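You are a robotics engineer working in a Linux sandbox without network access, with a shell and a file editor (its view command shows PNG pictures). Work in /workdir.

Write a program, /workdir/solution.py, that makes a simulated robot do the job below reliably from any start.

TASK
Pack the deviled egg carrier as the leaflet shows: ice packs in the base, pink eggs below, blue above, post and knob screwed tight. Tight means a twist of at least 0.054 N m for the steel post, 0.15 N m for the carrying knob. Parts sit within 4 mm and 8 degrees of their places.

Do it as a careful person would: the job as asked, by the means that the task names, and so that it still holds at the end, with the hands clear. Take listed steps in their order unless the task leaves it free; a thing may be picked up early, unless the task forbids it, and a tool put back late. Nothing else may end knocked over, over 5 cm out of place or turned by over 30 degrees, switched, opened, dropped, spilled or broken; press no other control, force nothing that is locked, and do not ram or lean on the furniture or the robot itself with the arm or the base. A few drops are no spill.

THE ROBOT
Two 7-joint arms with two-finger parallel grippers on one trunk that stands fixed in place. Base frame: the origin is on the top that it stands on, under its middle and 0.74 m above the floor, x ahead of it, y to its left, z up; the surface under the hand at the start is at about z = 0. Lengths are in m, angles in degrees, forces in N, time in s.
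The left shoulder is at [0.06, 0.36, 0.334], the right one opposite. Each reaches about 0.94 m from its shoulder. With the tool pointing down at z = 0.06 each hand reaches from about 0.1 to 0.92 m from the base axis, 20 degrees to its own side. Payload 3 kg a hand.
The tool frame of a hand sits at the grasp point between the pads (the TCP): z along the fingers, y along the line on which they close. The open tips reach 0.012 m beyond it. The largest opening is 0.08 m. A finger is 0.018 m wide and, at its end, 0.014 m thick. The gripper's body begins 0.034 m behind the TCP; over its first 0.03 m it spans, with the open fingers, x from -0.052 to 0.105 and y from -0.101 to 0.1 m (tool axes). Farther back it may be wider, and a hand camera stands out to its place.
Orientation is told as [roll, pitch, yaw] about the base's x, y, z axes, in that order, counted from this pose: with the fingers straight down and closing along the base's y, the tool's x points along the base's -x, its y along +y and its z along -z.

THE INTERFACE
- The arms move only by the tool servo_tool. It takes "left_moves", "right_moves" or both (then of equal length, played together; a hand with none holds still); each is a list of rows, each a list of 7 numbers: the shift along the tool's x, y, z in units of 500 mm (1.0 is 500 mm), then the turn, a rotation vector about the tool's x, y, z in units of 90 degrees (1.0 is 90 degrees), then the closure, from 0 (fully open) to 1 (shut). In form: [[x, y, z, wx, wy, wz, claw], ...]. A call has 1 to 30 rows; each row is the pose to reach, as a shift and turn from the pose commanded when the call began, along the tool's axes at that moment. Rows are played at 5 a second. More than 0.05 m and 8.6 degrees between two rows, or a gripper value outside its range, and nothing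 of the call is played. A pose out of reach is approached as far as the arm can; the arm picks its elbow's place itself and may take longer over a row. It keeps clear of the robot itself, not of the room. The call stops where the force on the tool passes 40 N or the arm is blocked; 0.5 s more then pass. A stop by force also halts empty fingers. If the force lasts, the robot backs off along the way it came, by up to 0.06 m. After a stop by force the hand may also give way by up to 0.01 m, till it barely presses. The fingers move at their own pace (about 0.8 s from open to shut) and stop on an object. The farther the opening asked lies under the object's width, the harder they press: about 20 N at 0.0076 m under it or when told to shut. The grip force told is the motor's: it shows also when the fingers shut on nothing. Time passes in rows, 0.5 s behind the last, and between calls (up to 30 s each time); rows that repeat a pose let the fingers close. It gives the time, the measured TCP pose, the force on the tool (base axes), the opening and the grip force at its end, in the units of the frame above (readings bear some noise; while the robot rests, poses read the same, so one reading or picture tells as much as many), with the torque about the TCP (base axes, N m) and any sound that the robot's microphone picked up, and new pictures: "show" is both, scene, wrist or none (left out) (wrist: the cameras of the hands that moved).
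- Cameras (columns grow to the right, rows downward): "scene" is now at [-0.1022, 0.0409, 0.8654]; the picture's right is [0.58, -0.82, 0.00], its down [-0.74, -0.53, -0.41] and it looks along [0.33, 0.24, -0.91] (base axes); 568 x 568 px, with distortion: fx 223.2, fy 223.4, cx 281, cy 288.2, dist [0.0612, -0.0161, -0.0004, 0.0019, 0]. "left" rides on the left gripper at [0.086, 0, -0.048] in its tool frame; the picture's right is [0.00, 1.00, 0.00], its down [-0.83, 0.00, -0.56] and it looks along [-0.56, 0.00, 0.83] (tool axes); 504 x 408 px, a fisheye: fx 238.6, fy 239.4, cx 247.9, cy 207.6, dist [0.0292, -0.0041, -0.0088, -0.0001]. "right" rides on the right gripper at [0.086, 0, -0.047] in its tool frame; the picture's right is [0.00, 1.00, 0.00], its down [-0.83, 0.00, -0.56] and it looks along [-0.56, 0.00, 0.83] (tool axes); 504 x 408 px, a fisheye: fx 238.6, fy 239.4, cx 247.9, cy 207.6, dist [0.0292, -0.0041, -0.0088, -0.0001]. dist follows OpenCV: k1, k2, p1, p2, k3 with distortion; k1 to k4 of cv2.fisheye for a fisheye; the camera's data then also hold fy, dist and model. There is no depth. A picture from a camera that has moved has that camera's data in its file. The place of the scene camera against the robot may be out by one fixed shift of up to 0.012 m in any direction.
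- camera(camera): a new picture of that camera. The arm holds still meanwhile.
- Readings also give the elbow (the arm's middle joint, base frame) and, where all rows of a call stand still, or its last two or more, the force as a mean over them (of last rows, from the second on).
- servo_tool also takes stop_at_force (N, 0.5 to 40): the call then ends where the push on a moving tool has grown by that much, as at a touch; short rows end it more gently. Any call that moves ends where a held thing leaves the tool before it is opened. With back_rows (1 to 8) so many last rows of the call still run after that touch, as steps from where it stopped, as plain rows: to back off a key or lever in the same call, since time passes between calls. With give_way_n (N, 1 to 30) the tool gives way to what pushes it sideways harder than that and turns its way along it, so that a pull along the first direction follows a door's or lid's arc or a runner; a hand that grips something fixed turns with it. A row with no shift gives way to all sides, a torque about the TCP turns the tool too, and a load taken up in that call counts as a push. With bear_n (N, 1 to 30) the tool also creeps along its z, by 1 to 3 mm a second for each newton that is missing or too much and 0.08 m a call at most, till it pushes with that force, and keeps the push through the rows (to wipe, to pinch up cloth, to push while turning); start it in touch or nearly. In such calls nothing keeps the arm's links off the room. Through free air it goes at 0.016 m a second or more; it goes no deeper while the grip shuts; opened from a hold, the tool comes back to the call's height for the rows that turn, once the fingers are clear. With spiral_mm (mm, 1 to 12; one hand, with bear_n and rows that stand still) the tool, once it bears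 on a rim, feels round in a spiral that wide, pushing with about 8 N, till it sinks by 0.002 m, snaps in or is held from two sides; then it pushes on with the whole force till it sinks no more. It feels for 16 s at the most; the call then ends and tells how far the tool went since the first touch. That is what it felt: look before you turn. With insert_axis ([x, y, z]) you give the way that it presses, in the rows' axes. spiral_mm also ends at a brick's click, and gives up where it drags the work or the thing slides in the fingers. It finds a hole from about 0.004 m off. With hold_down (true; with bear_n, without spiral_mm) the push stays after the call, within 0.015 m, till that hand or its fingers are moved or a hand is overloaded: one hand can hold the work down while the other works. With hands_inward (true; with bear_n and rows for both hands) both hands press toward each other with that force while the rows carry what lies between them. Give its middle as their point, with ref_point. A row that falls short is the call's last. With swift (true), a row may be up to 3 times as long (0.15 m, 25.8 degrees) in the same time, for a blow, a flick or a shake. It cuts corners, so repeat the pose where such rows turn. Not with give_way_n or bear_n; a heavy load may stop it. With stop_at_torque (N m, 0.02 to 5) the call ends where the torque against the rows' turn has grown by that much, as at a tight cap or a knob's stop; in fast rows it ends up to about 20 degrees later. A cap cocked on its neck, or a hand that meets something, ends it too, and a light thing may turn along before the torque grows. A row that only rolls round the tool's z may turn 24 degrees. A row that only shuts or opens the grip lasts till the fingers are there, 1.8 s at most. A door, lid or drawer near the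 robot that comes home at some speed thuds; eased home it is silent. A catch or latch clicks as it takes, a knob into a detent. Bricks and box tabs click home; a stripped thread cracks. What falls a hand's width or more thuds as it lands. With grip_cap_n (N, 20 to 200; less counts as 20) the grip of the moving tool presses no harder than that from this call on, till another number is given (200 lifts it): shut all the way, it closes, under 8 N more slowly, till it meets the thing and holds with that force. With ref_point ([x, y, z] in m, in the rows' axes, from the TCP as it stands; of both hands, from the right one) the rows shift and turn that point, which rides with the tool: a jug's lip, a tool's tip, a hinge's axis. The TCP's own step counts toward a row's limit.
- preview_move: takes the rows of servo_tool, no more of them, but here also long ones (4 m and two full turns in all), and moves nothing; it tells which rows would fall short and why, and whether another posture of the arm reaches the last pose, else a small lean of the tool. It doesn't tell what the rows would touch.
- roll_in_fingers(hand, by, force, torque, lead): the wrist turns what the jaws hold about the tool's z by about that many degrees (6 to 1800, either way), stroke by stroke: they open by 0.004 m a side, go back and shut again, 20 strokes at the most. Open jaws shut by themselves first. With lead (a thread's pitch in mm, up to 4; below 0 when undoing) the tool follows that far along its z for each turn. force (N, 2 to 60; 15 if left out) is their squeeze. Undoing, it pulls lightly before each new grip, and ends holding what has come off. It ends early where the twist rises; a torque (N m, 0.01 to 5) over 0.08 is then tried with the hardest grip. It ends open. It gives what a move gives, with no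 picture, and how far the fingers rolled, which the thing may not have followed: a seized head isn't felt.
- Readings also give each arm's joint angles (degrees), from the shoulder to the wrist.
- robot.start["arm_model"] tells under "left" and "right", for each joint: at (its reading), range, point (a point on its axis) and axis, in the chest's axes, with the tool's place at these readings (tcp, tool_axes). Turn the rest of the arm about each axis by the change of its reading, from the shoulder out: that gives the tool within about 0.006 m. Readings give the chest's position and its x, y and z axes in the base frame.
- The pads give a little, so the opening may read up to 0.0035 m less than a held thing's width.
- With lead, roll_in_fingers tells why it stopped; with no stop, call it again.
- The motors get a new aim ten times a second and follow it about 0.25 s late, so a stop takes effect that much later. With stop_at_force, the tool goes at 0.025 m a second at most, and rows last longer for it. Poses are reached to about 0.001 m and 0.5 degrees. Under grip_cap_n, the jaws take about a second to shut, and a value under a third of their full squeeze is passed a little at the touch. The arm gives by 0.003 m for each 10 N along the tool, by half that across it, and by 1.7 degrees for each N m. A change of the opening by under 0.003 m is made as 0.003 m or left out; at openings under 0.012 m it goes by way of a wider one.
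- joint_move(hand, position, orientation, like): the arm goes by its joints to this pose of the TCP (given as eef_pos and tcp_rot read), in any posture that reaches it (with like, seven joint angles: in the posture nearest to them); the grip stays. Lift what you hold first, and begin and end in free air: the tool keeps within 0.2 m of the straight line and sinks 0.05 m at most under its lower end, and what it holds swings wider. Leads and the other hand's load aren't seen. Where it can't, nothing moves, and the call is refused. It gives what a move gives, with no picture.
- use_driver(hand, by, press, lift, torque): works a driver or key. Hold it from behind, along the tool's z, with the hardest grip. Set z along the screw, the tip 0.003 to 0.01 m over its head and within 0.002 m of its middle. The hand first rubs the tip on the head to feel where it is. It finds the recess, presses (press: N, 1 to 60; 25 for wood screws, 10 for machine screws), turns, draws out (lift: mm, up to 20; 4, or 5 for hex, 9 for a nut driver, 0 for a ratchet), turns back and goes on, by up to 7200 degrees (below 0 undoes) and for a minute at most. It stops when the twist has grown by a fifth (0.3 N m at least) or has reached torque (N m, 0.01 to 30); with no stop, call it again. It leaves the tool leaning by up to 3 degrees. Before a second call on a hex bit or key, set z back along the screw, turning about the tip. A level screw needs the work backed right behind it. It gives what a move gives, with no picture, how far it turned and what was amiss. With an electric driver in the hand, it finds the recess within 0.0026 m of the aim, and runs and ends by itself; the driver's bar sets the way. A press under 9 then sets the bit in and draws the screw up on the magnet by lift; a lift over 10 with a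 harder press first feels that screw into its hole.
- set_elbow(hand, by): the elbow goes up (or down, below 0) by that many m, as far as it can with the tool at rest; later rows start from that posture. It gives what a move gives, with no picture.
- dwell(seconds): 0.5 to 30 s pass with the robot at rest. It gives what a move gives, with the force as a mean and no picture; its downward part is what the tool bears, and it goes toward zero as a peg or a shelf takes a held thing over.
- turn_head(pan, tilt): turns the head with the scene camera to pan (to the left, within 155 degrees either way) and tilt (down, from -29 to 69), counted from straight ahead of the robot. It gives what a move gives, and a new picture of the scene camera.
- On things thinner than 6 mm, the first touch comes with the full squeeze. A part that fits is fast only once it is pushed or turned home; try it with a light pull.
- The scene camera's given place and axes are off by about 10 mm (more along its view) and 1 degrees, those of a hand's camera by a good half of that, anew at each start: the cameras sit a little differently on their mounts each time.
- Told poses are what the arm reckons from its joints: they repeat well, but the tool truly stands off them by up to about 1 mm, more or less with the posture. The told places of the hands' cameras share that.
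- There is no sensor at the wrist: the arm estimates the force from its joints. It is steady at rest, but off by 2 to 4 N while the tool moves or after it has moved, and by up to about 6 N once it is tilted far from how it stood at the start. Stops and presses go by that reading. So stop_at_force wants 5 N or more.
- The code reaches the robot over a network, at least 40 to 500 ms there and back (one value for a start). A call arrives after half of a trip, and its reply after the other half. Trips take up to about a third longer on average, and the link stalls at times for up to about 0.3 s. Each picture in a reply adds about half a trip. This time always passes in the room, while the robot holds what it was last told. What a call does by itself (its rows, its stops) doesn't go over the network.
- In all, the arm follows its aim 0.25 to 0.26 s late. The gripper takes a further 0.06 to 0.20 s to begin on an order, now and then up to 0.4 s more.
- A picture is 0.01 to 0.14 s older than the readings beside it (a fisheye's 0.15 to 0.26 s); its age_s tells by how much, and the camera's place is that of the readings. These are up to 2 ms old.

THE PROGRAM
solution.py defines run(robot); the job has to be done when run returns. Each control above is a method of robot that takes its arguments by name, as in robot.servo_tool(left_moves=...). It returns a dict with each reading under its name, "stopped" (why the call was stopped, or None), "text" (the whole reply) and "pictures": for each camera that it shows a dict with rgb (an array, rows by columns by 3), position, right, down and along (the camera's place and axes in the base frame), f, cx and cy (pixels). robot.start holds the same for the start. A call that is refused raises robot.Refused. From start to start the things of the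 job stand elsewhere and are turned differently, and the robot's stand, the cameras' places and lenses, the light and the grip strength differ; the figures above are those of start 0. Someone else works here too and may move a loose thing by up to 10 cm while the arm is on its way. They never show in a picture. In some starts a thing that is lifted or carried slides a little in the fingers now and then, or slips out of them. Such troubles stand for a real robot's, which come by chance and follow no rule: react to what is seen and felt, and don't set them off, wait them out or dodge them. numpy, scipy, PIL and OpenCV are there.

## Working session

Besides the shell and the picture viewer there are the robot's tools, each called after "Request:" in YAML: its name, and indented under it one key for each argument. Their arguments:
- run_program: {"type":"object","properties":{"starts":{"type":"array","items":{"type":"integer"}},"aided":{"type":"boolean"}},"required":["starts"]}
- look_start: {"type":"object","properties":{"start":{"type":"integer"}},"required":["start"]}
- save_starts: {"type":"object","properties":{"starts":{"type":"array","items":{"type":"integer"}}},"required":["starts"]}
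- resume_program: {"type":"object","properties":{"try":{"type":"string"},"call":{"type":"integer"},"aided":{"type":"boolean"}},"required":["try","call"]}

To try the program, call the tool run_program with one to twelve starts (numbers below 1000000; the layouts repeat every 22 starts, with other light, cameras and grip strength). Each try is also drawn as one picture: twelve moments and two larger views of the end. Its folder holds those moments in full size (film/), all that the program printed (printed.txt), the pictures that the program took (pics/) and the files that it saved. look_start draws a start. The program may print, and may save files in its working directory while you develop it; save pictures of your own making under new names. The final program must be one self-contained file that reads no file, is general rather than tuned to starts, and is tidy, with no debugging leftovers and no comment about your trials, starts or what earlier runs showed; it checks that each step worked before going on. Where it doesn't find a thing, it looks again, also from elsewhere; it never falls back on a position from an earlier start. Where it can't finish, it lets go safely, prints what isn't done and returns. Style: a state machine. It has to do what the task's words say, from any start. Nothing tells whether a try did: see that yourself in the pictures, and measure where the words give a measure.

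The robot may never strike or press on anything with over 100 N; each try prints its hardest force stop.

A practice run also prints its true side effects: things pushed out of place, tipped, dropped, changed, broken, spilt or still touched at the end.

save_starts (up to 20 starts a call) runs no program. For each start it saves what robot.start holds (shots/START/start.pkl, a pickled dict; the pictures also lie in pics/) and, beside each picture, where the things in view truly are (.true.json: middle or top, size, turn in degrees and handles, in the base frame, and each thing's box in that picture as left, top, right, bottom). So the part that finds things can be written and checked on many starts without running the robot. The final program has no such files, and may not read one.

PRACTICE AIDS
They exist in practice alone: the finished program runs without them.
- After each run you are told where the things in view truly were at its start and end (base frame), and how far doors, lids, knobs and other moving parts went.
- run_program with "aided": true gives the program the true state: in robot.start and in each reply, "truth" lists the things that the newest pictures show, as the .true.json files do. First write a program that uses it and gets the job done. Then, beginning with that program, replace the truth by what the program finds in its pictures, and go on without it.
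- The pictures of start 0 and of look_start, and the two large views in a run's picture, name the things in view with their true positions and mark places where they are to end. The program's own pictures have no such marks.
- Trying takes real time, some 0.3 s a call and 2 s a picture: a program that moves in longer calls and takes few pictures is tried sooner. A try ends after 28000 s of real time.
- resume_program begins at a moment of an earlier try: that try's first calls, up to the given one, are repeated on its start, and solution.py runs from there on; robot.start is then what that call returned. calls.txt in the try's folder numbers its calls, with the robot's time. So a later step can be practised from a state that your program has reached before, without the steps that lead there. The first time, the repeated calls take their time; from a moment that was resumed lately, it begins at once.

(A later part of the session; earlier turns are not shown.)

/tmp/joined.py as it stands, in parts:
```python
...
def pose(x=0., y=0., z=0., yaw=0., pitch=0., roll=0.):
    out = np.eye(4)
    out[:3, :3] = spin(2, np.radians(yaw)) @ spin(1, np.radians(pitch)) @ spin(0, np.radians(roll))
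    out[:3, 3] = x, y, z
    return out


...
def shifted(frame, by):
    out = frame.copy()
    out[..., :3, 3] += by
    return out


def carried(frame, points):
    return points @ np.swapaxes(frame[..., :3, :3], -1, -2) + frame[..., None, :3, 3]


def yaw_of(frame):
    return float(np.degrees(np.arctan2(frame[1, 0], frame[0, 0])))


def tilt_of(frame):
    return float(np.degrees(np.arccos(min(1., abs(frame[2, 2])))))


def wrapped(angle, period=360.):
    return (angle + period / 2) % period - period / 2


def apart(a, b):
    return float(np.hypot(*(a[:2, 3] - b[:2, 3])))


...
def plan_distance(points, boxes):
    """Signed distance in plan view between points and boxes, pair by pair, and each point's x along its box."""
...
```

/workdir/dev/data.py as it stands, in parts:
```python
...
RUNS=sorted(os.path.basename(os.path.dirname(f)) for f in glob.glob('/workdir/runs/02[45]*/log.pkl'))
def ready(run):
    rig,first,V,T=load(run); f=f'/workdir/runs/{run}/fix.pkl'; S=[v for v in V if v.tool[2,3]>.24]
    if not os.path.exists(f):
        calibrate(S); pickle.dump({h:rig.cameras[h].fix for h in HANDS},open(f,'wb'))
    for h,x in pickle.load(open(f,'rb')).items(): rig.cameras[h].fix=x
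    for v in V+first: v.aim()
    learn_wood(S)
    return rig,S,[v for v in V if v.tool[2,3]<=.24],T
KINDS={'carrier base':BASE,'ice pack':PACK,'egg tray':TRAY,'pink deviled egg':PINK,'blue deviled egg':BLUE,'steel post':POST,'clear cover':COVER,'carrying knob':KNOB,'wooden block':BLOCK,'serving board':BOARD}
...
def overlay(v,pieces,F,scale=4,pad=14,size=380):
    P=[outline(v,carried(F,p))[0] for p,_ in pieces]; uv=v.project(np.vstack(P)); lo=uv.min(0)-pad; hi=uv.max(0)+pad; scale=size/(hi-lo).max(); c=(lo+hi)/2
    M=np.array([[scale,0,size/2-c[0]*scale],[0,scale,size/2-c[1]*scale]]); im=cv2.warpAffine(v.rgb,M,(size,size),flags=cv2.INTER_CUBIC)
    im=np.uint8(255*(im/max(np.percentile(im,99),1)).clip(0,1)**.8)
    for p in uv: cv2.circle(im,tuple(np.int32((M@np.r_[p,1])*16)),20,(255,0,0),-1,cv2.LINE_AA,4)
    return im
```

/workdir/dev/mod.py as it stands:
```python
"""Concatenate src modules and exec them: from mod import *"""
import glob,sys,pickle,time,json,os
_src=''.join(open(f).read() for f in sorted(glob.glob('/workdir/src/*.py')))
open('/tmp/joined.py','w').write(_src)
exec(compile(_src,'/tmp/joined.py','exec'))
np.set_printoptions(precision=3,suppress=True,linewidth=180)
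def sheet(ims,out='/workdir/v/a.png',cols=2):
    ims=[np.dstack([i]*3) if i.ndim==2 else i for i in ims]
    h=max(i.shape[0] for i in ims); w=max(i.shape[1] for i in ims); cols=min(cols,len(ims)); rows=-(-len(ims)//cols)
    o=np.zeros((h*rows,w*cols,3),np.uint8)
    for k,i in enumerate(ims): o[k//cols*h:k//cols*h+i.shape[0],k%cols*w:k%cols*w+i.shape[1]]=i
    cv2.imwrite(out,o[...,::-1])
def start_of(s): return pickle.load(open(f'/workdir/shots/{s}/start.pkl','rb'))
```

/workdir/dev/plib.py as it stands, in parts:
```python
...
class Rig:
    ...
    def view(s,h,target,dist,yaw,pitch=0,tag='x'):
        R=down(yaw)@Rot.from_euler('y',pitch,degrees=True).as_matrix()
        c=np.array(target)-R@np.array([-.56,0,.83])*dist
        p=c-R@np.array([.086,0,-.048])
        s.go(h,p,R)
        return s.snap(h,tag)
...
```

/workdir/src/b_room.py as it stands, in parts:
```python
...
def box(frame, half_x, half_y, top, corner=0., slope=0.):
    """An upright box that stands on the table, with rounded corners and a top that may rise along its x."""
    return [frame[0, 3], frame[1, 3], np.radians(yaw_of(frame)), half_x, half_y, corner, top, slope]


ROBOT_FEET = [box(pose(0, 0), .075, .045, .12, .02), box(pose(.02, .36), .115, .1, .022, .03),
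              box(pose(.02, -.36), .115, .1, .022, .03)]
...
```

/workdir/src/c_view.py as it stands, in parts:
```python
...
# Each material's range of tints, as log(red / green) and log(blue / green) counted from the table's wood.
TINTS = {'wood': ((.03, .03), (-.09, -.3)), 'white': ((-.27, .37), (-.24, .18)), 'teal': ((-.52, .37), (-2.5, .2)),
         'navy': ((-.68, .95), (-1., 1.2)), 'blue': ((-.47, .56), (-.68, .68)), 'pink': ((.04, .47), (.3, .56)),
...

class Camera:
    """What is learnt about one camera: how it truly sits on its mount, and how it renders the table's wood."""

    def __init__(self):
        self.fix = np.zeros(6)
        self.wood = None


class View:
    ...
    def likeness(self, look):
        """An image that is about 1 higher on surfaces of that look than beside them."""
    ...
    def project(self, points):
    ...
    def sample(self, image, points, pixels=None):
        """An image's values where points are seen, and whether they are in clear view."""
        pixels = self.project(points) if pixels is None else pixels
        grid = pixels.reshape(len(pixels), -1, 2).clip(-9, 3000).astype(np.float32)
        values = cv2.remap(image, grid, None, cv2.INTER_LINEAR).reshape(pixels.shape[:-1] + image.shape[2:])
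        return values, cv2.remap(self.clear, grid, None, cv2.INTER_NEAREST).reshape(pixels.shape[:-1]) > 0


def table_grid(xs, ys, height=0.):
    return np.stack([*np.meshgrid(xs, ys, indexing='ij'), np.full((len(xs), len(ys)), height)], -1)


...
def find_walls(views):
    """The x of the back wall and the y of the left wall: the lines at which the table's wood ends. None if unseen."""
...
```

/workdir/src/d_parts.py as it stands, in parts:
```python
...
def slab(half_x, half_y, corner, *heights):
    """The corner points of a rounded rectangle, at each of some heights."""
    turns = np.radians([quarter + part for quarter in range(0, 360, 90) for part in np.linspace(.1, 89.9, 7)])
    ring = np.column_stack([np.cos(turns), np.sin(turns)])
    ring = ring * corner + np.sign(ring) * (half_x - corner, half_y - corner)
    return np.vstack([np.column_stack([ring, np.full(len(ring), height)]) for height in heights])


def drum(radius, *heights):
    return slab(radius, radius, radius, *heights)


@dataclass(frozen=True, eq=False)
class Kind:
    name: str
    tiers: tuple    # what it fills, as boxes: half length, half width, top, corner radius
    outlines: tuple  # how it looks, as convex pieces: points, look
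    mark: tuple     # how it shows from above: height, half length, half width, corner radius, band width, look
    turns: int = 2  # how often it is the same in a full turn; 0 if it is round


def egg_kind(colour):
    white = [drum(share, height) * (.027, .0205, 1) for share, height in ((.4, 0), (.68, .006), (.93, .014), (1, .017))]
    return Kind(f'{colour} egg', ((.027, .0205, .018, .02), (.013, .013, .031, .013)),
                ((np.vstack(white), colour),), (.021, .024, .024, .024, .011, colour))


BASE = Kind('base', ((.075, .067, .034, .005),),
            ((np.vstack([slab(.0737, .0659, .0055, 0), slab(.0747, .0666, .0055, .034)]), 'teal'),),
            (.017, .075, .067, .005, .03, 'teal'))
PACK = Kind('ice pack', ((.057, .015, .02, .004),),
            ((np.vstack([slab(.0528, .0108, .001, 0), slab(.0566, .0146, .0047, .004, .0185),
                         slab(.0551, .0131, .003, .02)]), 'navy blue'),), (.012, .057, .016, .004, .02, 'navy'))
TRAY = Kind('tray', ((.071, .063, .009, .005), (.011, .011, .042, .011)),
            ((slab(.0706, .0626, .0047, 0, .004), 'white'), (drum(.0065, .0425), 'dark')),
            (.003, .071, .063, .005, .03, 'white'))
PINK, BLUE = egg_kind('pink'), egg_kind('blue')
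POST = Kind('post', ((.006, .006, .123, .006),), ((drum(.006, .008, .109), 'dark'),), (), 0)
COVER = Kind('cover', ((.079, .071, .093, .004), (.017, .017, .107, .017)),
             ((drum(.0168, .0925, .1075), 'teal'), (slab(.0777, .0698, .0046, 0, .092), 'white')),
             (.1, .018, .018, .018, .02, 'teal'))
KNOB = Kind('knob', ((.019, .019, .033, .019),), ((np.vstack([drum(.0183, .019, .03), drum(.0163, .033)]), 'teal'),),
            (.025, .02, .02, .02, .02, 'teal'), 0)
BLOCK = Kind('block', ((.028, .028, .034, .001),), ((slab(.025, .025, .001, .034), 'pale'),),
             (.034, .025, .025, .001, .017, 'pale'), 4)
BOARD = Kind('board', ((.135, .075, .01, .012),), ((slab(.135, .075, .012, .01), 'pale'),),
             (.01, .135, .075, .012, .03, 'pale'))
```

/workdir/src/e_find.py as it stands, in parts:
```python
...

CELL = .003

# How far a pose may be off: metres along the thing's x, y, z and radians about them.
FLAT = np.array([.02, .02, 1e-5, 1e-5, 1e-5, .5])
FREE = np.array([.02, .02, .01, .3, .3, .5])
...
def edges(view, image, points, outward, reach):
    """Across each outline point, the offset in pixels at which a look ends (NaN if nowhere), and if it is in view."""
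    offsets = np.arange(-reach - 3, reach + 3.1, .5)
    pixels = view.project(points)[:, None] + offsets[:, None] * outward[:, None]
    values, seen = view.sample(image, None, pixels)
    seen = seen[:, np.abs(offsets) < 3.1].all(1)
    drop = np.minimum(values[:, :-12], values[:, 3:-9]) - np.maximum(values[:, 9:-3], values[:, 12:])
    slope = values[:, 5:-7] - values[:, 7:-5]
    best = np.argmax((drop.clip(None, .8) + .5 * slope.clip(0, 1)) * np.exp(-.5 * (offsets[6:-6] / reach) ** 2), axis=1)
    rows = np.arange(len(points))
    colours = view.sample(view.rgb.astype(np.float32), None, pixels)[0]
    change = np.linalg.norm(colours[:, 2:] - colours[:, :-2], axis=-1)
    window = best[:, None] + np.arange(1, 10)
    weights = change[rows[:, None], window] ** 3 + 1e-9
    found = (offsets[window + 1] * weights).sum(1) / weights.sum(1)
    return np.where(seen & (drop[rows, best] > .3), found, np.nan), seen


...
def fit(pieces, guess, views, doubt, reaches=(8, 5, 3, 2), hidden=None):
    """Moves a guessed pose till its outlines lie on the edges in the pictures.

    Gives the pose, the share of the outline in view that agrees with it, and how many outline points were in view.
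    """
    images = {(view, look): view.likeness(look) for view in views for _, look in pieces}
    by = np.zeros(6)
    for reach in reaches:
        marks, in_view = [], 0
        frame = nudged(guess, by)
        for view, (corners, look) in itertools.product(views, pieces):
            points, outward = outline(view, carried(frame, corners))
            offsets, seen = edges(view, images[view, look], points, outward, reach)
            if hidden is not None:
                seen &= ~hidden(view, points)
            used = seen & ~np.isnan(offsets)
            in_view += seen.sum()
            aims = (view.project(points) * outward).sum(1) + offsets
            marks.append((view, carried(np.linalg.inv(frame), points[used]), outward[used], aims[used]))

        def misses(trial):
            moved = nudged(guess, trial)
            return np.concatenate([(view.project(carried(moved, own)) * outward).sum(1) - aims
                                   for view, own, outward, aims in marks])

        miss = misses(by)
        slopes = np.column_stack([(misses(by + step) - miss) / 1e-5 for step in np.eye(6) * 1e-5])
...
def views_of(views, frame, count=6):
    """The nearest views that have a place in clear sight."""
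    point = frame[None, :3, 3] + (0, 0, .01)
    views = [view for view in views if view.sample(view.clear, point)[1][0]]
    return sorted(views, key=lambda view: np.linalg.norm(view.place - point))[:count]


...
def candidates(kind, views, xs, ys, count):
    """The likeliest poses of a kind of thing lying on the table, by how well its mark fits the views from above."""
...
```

View /workdir/v/a.png

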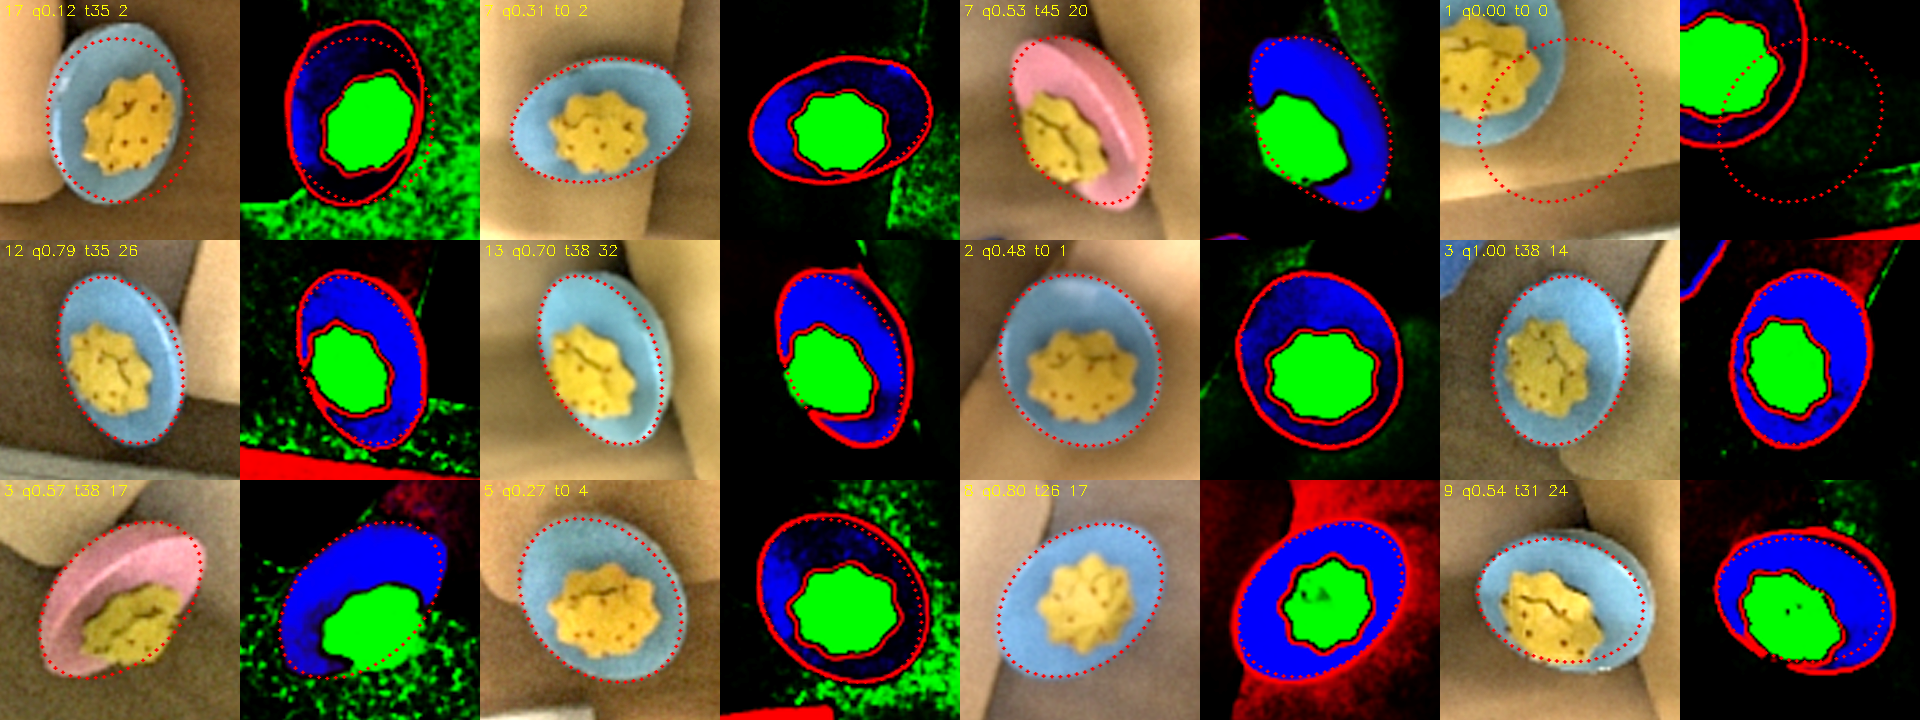

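```bash
cd /workdir && python3 - <<'E'
s=open('src/c_view.py').read()
i=s.index("TINTS = {"); j=s.index("class Camera")
s=s[:i]+'''TINTS = {'wood': ((.02, .06), (-.1, -.38)), 'white': ((-.27, .37), (-.24, .2)), 'teal': ((-.62, .35), (-2.5, .2)),
         'navy': ((-.68, .95), (-1., 1.2)), 'blue': ((-.48, .48), (-.68, .68)), 'pink': ((.04, .47), (.3, .56)),
         'yolk': ((-.07, -.6), (0, -1.5)), 'red': ((.6, -.1), (2., .2)), 'green': ((-.7, -.4), (-1.8, -.5))}


'''+s[j:]
open('src/c_view.py','w').write(s)
s=open('src/d_parts.py').read()
i=s.index("@dataclass")
s=s[:i]+'''@dataclass(frozen=True, eq=False)
class Kind:
    name: str
    tiers: tuple     # what it fills, as boxes: half length, half width, top, corner radius
    outlines: tuple  # how it looks, as convex pieces: points, look, roughness
    mark: tuple      # how it shows from above: height, half length, half width, corner radius, band width, look
    turns: int = 2   # how often it is the same in a full turn; 0 if it is round


def egg_kind(colour, look):
    white = [drum(share, height) * (.027, .0205, 1) for share, height in ((.45, 0), (.75, .006), (.97, .013), (1, .017))]
    yolk = [drum(1, .018, .022) * (.0145, .0125, 1), drum(.008, .029)]
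    return Kind(f'{colour} egg', ((.027, .0205, .018, .02), (.014, .013, .031, .013)),
                ((np.vstack(white), look, 0), (np.vstack(yolk), 'yolk wood', .0015)),
                (.021, .024, .024, .024, .011, colour))


BASE = Kind('base', ((.075, .067, .034, .005),),
            ((np.vstack([slab(.0737, .0659, .0055, 0), slab(.0747, .0666, .0055, .034)]), 'teal blue', 0),),
            (.017, .075, .067, .005, .03, 'teal blue'))
PACK = Kind('ice pack', ((.057, .015, .02, .004),),
            ((np.vstack([slab(.0528, .0108, .001, 0), slab(.0566, .0146, .0047, .004, .0185),
                         slab(.0551, .0131, .003, .02)]), 'navy blue', 0),), (.012, .057, .016, .004, .02, 'navy'))
TRAY = Kind('tray', ((.071, .063, .009, .005), (.011, .011, .042, .011)),
            ((slab(.0706, .0626, .0047, 0, .004), 'white', 0), (drum(.0065, .0425), 'dark', 0)),
            (.003, .071, .063, .005, .03, 'white'))
PINK, BLUE = egg_kind('pink', 'pink'), egg_kind('blue', 'blue teal')
POST = Kind('post', ((.006, .006, .123, .006),), ((drum(.006, .008, .109), 'dark', 0),), (), 0)
COVER = Kind('cover', ((.079, .071, .093, .004), (.017, .017, .107, .017)),
             ((drum(.0168, .0925, .1075), 'teal blue', 0), (slab(.0777, .0698, .0046, 0, .092), 'white', .0008)),
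             (.1, .018, .018, .018, .02, 'teal'))
KNOB = Kind('knob', ((.019, .019, .033, .019),),
            ((np.vstack([drum(.0183, .019, .03), drum(.0163, .033)]), 'teal blue', .0008),),
            (.025, .02, .02, .02, .02, 'teal'), 0)
BLOCK = Kind('block', ((.025, .025, .034, .001),), ((slab(.025, .025, .001, .034), 'pale', 0),),
             (.034, .025, .025, .001, .017, 'pale'), 4)
BOARD = Kind('board', ((.135, .075, .01, .012),), ((slab(.135, .075, .012, .01), 'pale', .001),),
             (.01, .135, .075, .012, .03, 'pale'))
EGGS = (PINK, BLUE)


def boxes_of(kind, frame):
    """The boxes that a thing fills, grown by as much as its tilt needs."""
    lean = np.sin(np.radians(tilt_of(frame))) if frame[2, 2] > 0 else 1.
    return [box(shifted(frame, frame[:3, 2] * top / 2), half_x + lean * top / 2, half_y + lean * top / 2,
                frame[2, 3] + top * frame[2, 2].clip(0) + lean * half_y, corner)
            for half_x, half_y, top, corner in kind.tiers]
'''
open('src/d_parts.py','w').write(s)
s=open('src/e_find.py').read()
s=s.replace("FLAT = np.array([.02, .02, 1e-5, 1e-5, 1e-5, .5])","FLAT = np.array([.02, .02, .0005, 1e-4, 1e-4, .5])")
s=s.replace("for _, look in pieces}","for _, look, _ in pieces}")
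s=s.replace("for view, (corners, look) in itertools.product","for view, (corners, look, roughness) in itertools.product")
s=s.replace("""            aims = (view.project(points) * outward).sum(1) + offsets
""","""            slack = np.hypot(1, roughness * view.focal[0] / np.linalg.norm(points.mean(0) - view.place))
            aims, outward = ((view.project(points) * outward).sum(1) + offsets) / slack, outward / slack
""")
s=s.replace("colours = view.sample(view.rgb.astype(np.float32), None, pixels)[0]","colours = view.sample(view.rgb, None, pixels)[0].astype(float)")
s+='''

def pin_down(kind, guess, views):
    """A thing's pose from a rough place, with its turn still open; and how well the pictures agree."""
    views = views_of(views, guess)
    if not views:
        return guess, 0.
    round_mark = kind.mark[3] == kind.mark[1]
    yaws = [0] if kind.turns != 2 or kind in (PACK, BOARD) else np.arange(0, 180, 22.5) if round_mark else (0, 90)
    doubt = FREE if kind in EGGS else FLAT
    trials = [fit(kind.outlines, guess @ pose(yaw=yaw), views[:4], doubt, (7, 5, 3)) for yaw in yaws]
    return fit(kind.outlines, max(trials, key=lambda trial: trial[1])[0], views, doubt, (5, 3, 2, 2))[:2]


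def find(kind, views, xs, ys, count, taken):
    """Up to count things of a kind that lie on the table outside the boxes that are taken, the surest first."""
    found = []
    for guess, score in candidates(kind, views, xs, ys, count + 8):
        others = np.array(taken + [each for _, frame in found for each in boxes_of(kind, frame)])
        if plan_distance(guess[:3, 3], others)[0].min() > .004:
            frame, agreement = pin_down(kind, guess, views)
            if agreement > .45 and apart(frame, guess) < .015:
                found.append((agreement + score, frame))
    return [frame for _, frame in sorted(found, key=lambda each: -each[0])[:count]]


def seen_as_wood(views, xs, ys, height=0.):
    """Where on a level plane some view looks through to bare wood, so that nothing can be there."""
    samples = [view.sample(view.likeness('wood'), table_grid(xs, ys, height)) for view in views]
    return np.any([seen & (wood > .6) for wood, seen in samples], 0)


def find_stands(views, walls):
    """The leaflets' sloping stands along the back wall, as wedges."""
    xs, ys = np.arange(walls[0] - .22, walls[0] - .1, CELL), np.arange(-.9, walls[1] - .01, CELL)
    wood = seen_as_wood(views, xs, ys)
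    covered = np.concatenate([[0], cv2.medianBlur(np.uint8(wood[-20:].mean(0) < .3)[None], 5)[0], [0]])
    stands = []
    for first, last in np.flatnonzero(np.diff(covered)).reshape(-1, 2):
        if (last - first) * CELL > .25:
            feet = xs[0] + CELL * np.argmax(np.cumsum(wood[:, first:last] - .5, 0), 0)
            foot = np.percentile(feet[feet > xs[0]], 30) if (feet > xs[0]).any() else xs[0]
            depth = walls[0] - foot
            stands.append(box(pose(foot + depth / 2, (ys[first] + ys[last - 1]) / 2), depth / 2,
                              (last - first) * CELL / 2 + .003, STAND_SLOPE * depth / 2, slope=STAND_SLOPE))
    return stands


def find_clutter(views, walls, known):
    """Boxes round whatever else stands on the table, as high as the views leave possible."""
    xs, ys = np.arange(.09, walls[0] - .04, .01), np.arange(-.7, walls[1] - .03, .01)
    filled = ~seen_as_wood(views, xs, ys)
    filled &= plan_distance(table_grid(xs, ys)[:, :, None], np.array(known))[0].min(-1) > .02
    filled = cv2.morphologyEx(np.uint8(filled), cv2.MORPH_OPEN, np.ones((3, 3))) > 0
    tops = filled * .03
    for height in np.arange(.03, .28, .02):
        filled = filled & ~seen_as_wood(views, xs, ys, height)
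        tops[filled] = height + .02
    tops = tops[:len(xs) // 4 * 4, :len(ys) // 4 * 4].reshape(len(xs) // 4, 4, -1, 4).max((1, 3))
    return [box(pose(xs[4 * i] + .015, ys[4 * j] + .015), .022, .022, tops[i, j]) for i, j in np.argwhere(tops > 0)]
'''
s=s.replace("CELL = .003\n","CELL = .003\nSTAND_SLOPE = 1.4\n")
open('src/e_find.py','w').write(s)
s=open('dev/data.py').read().replace("for p,_ in pieces","for p,*_ in pieces"); open('dev/data.py','w').write(s)
E
cat > dev/t_find.py <<'E'
import sys; sys.path.insert(0,'/workdir/dev')
from data import *
ims=[]
def draw(im,b,xs,ys,col):
    F=pose(b[0],b[1],0,np.degrees(b[2])); P=carried(F,slab(b[3],b[4],max(b[5],1e-4),0))
    cv2.polylines(im,[np.int32(np.c_[(ys[-1]-P[:,1])/CELL,(xs[-1]-P[:,0])/CELL]*16)],True,col,1,cv2.LINE_AA,4)
for run in RUNS[int(sys.argv[1])::2]:
    rig,S,C,T=ready(run); t0=time.time(); W=find_walls(S); xs,ys=np.arange(0,W[0],CELL),np.arange(-.5,W[1],CELL)
    stands=find_stands(S,W); taken=ROBOT_FEET+stands; out=[]; all_=[]
    for k,n in((BASE,1),(TRAY,2),(COVER,1),(PACK,2),(KNOB,1),(PINK,4),(BLUE,4),(BOARD,1),(BLOCK,1)):
        L=find(k,S,xs,ys,n,taken if k is not BOARD else ROBOT_FEET+stands); tr=[t for t in T if KINDS.get(t['name']) is (POST if k is BLOCK else k)]
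        if len(L)<n: out.append(f'MISSING {k.name}')
        for F in L:
            taken=taken+boxes_of(k,F); q=fit(k.outlines,F,views_of(S,F),FLAT,(2,))[1]
            if not tr: continue
            c=(F@(0,0,.0155 if k in EGGS else 0,1))[:3]; t=min(tr,key=lambda t:np.hypot(*(c[:2]-t['centre'][:2]))); d=np.hypot(*(c[:2]-t['centre'][:2]))*1000
            dy=wrapped(yaw_of(F)-t['yaw']+(90 if k is BOARD else 0),360/k.turns) if k.turns else 0; dz=(F[2,3]-t['foot_top_z'][0])*1000 if k in EGGS and not t['tilt'] else 0
            if d>2.5 or abs(dy)>(5 if k in EGGS else 1.5) or abs(dz)>2.5 or abs(tilt_of(F)-t['tilt'])>6 or q<.6: out.append(f'{k.name} d{d:.1f} yaw{dy:.0f} dz{dz:.1f} tilt{tilt_of(F):.0f}/{t["tilt"]} q{q:.2f}')
    cl=find_clutter(S,W,taken); print(run,round(time.time()-t0,1),len(cl),[np.round([b[0]-b[3],b[1]-b[4],b[1]+b[4]],3).tolist() for b in stands],out)
    ys=np.arange(-.75,W[1],CELL); im=np.uint8(np.dstack([seen_as_wood(S,xs,ys)*110]*3))[::-1,::-1].copy()
    for b in taken: draw(im,b,xs,ys,(0,255,0))
    for b in cl: draw(im,b,xs,ys,(255,int(255-b[6]*850),0))
    ims.append(im)
sheet(ims,f'v/f{sys.argv[1]}.png',cols=3)
E
(python3 dev/t_find.py 0 & python3 dev/t_find.py 1; wait)
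```

```text
024_start17 7.4 76 [] []
025_start1 6.8 77 [] []
025_start13 6.6 41 [[0.521, -0.106, 0.314]] []
025_start19 7.2 40 [[0.536, 0.224, 0.65]] ['pink egg d1.5 yaw0 dz0.8 tilt7/0 q0.81']
025_start3 7.3 41 [[0.518, 0.296, 0.623]] ['ice pack d2.7 yaw1 dz0.0 tilt0/0 q0.80']
025_start8 6.2 35 [[0.524, 0.023, 0.359]] []
024_start0 7.3 55 [[0.53, 0.233, 0.656]] ['pink egg d0.8 yaw-2 dz2.5 tilt5/0 q0.81', 'pink egg d0.1 yaw-1 dz3.2 tilt4/0 q0.81', 'blue egg d1.1 yaw3 dz3.1 tilt4/0 q0.90']
024_start7 6.2 53 [[0.524, 0.011, 0.35]] []
025_start12 6.8 48 [[0.524, 0.23, 0.566]] ['pink egg d0.7 yaw3 dz2.9 tilt4/0 q0.92', 'pink egg d0.2 yaw3 dz3.0 tilt5/0 q0.81', 'blue egg d0.6 yaw2 dz3.1 tilt5/0 q0.87', 'blue egg d0.7 yaw0 dz3.1 tilt5/0 q0.80', 'blue egg d0.1 yaw-4 dz3.0 tilt7/0 q0.83']
025_start15 7.4 18 [[0.53, 0.281, 0.707]] ['blue egg d0.9 yaw-3 dz1.2 tilt7/0 q0.86']
025_start2 7.4 34 [[0.524, 0.314, 0.638]] ['pink egg d0.8 yaw-2 dz2.7 tilt3/0 q0.85', 'pink egg d1.1 yaw0 dz3.3 tilt4/0 q0.72']
025_start5 5.9 48 [[0.533, -0.055, 0.278]] ['pink egg d0.6 yaw-0 dz2.9 tilt3/0 q0.94', 'pink egg d1.1 yaw-2 dz3.9 tilt4/0 q0.91', 'pink egg d1.0 yaw0 dz3.1 tilt3/0 q0.81', 'blue egg d0.3 yaw-0 dz3.7 tilt3/0 q0.93', 'blue egg d0.7 yaw-1 dz3.2 tilt3/0 q0.96', 'blue egg d0.4 yaw-1 dz3.2 tilt4/0 q0.96']
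025_start9 6.2 49 [[0.53, -0.028, 0.344]] []
```

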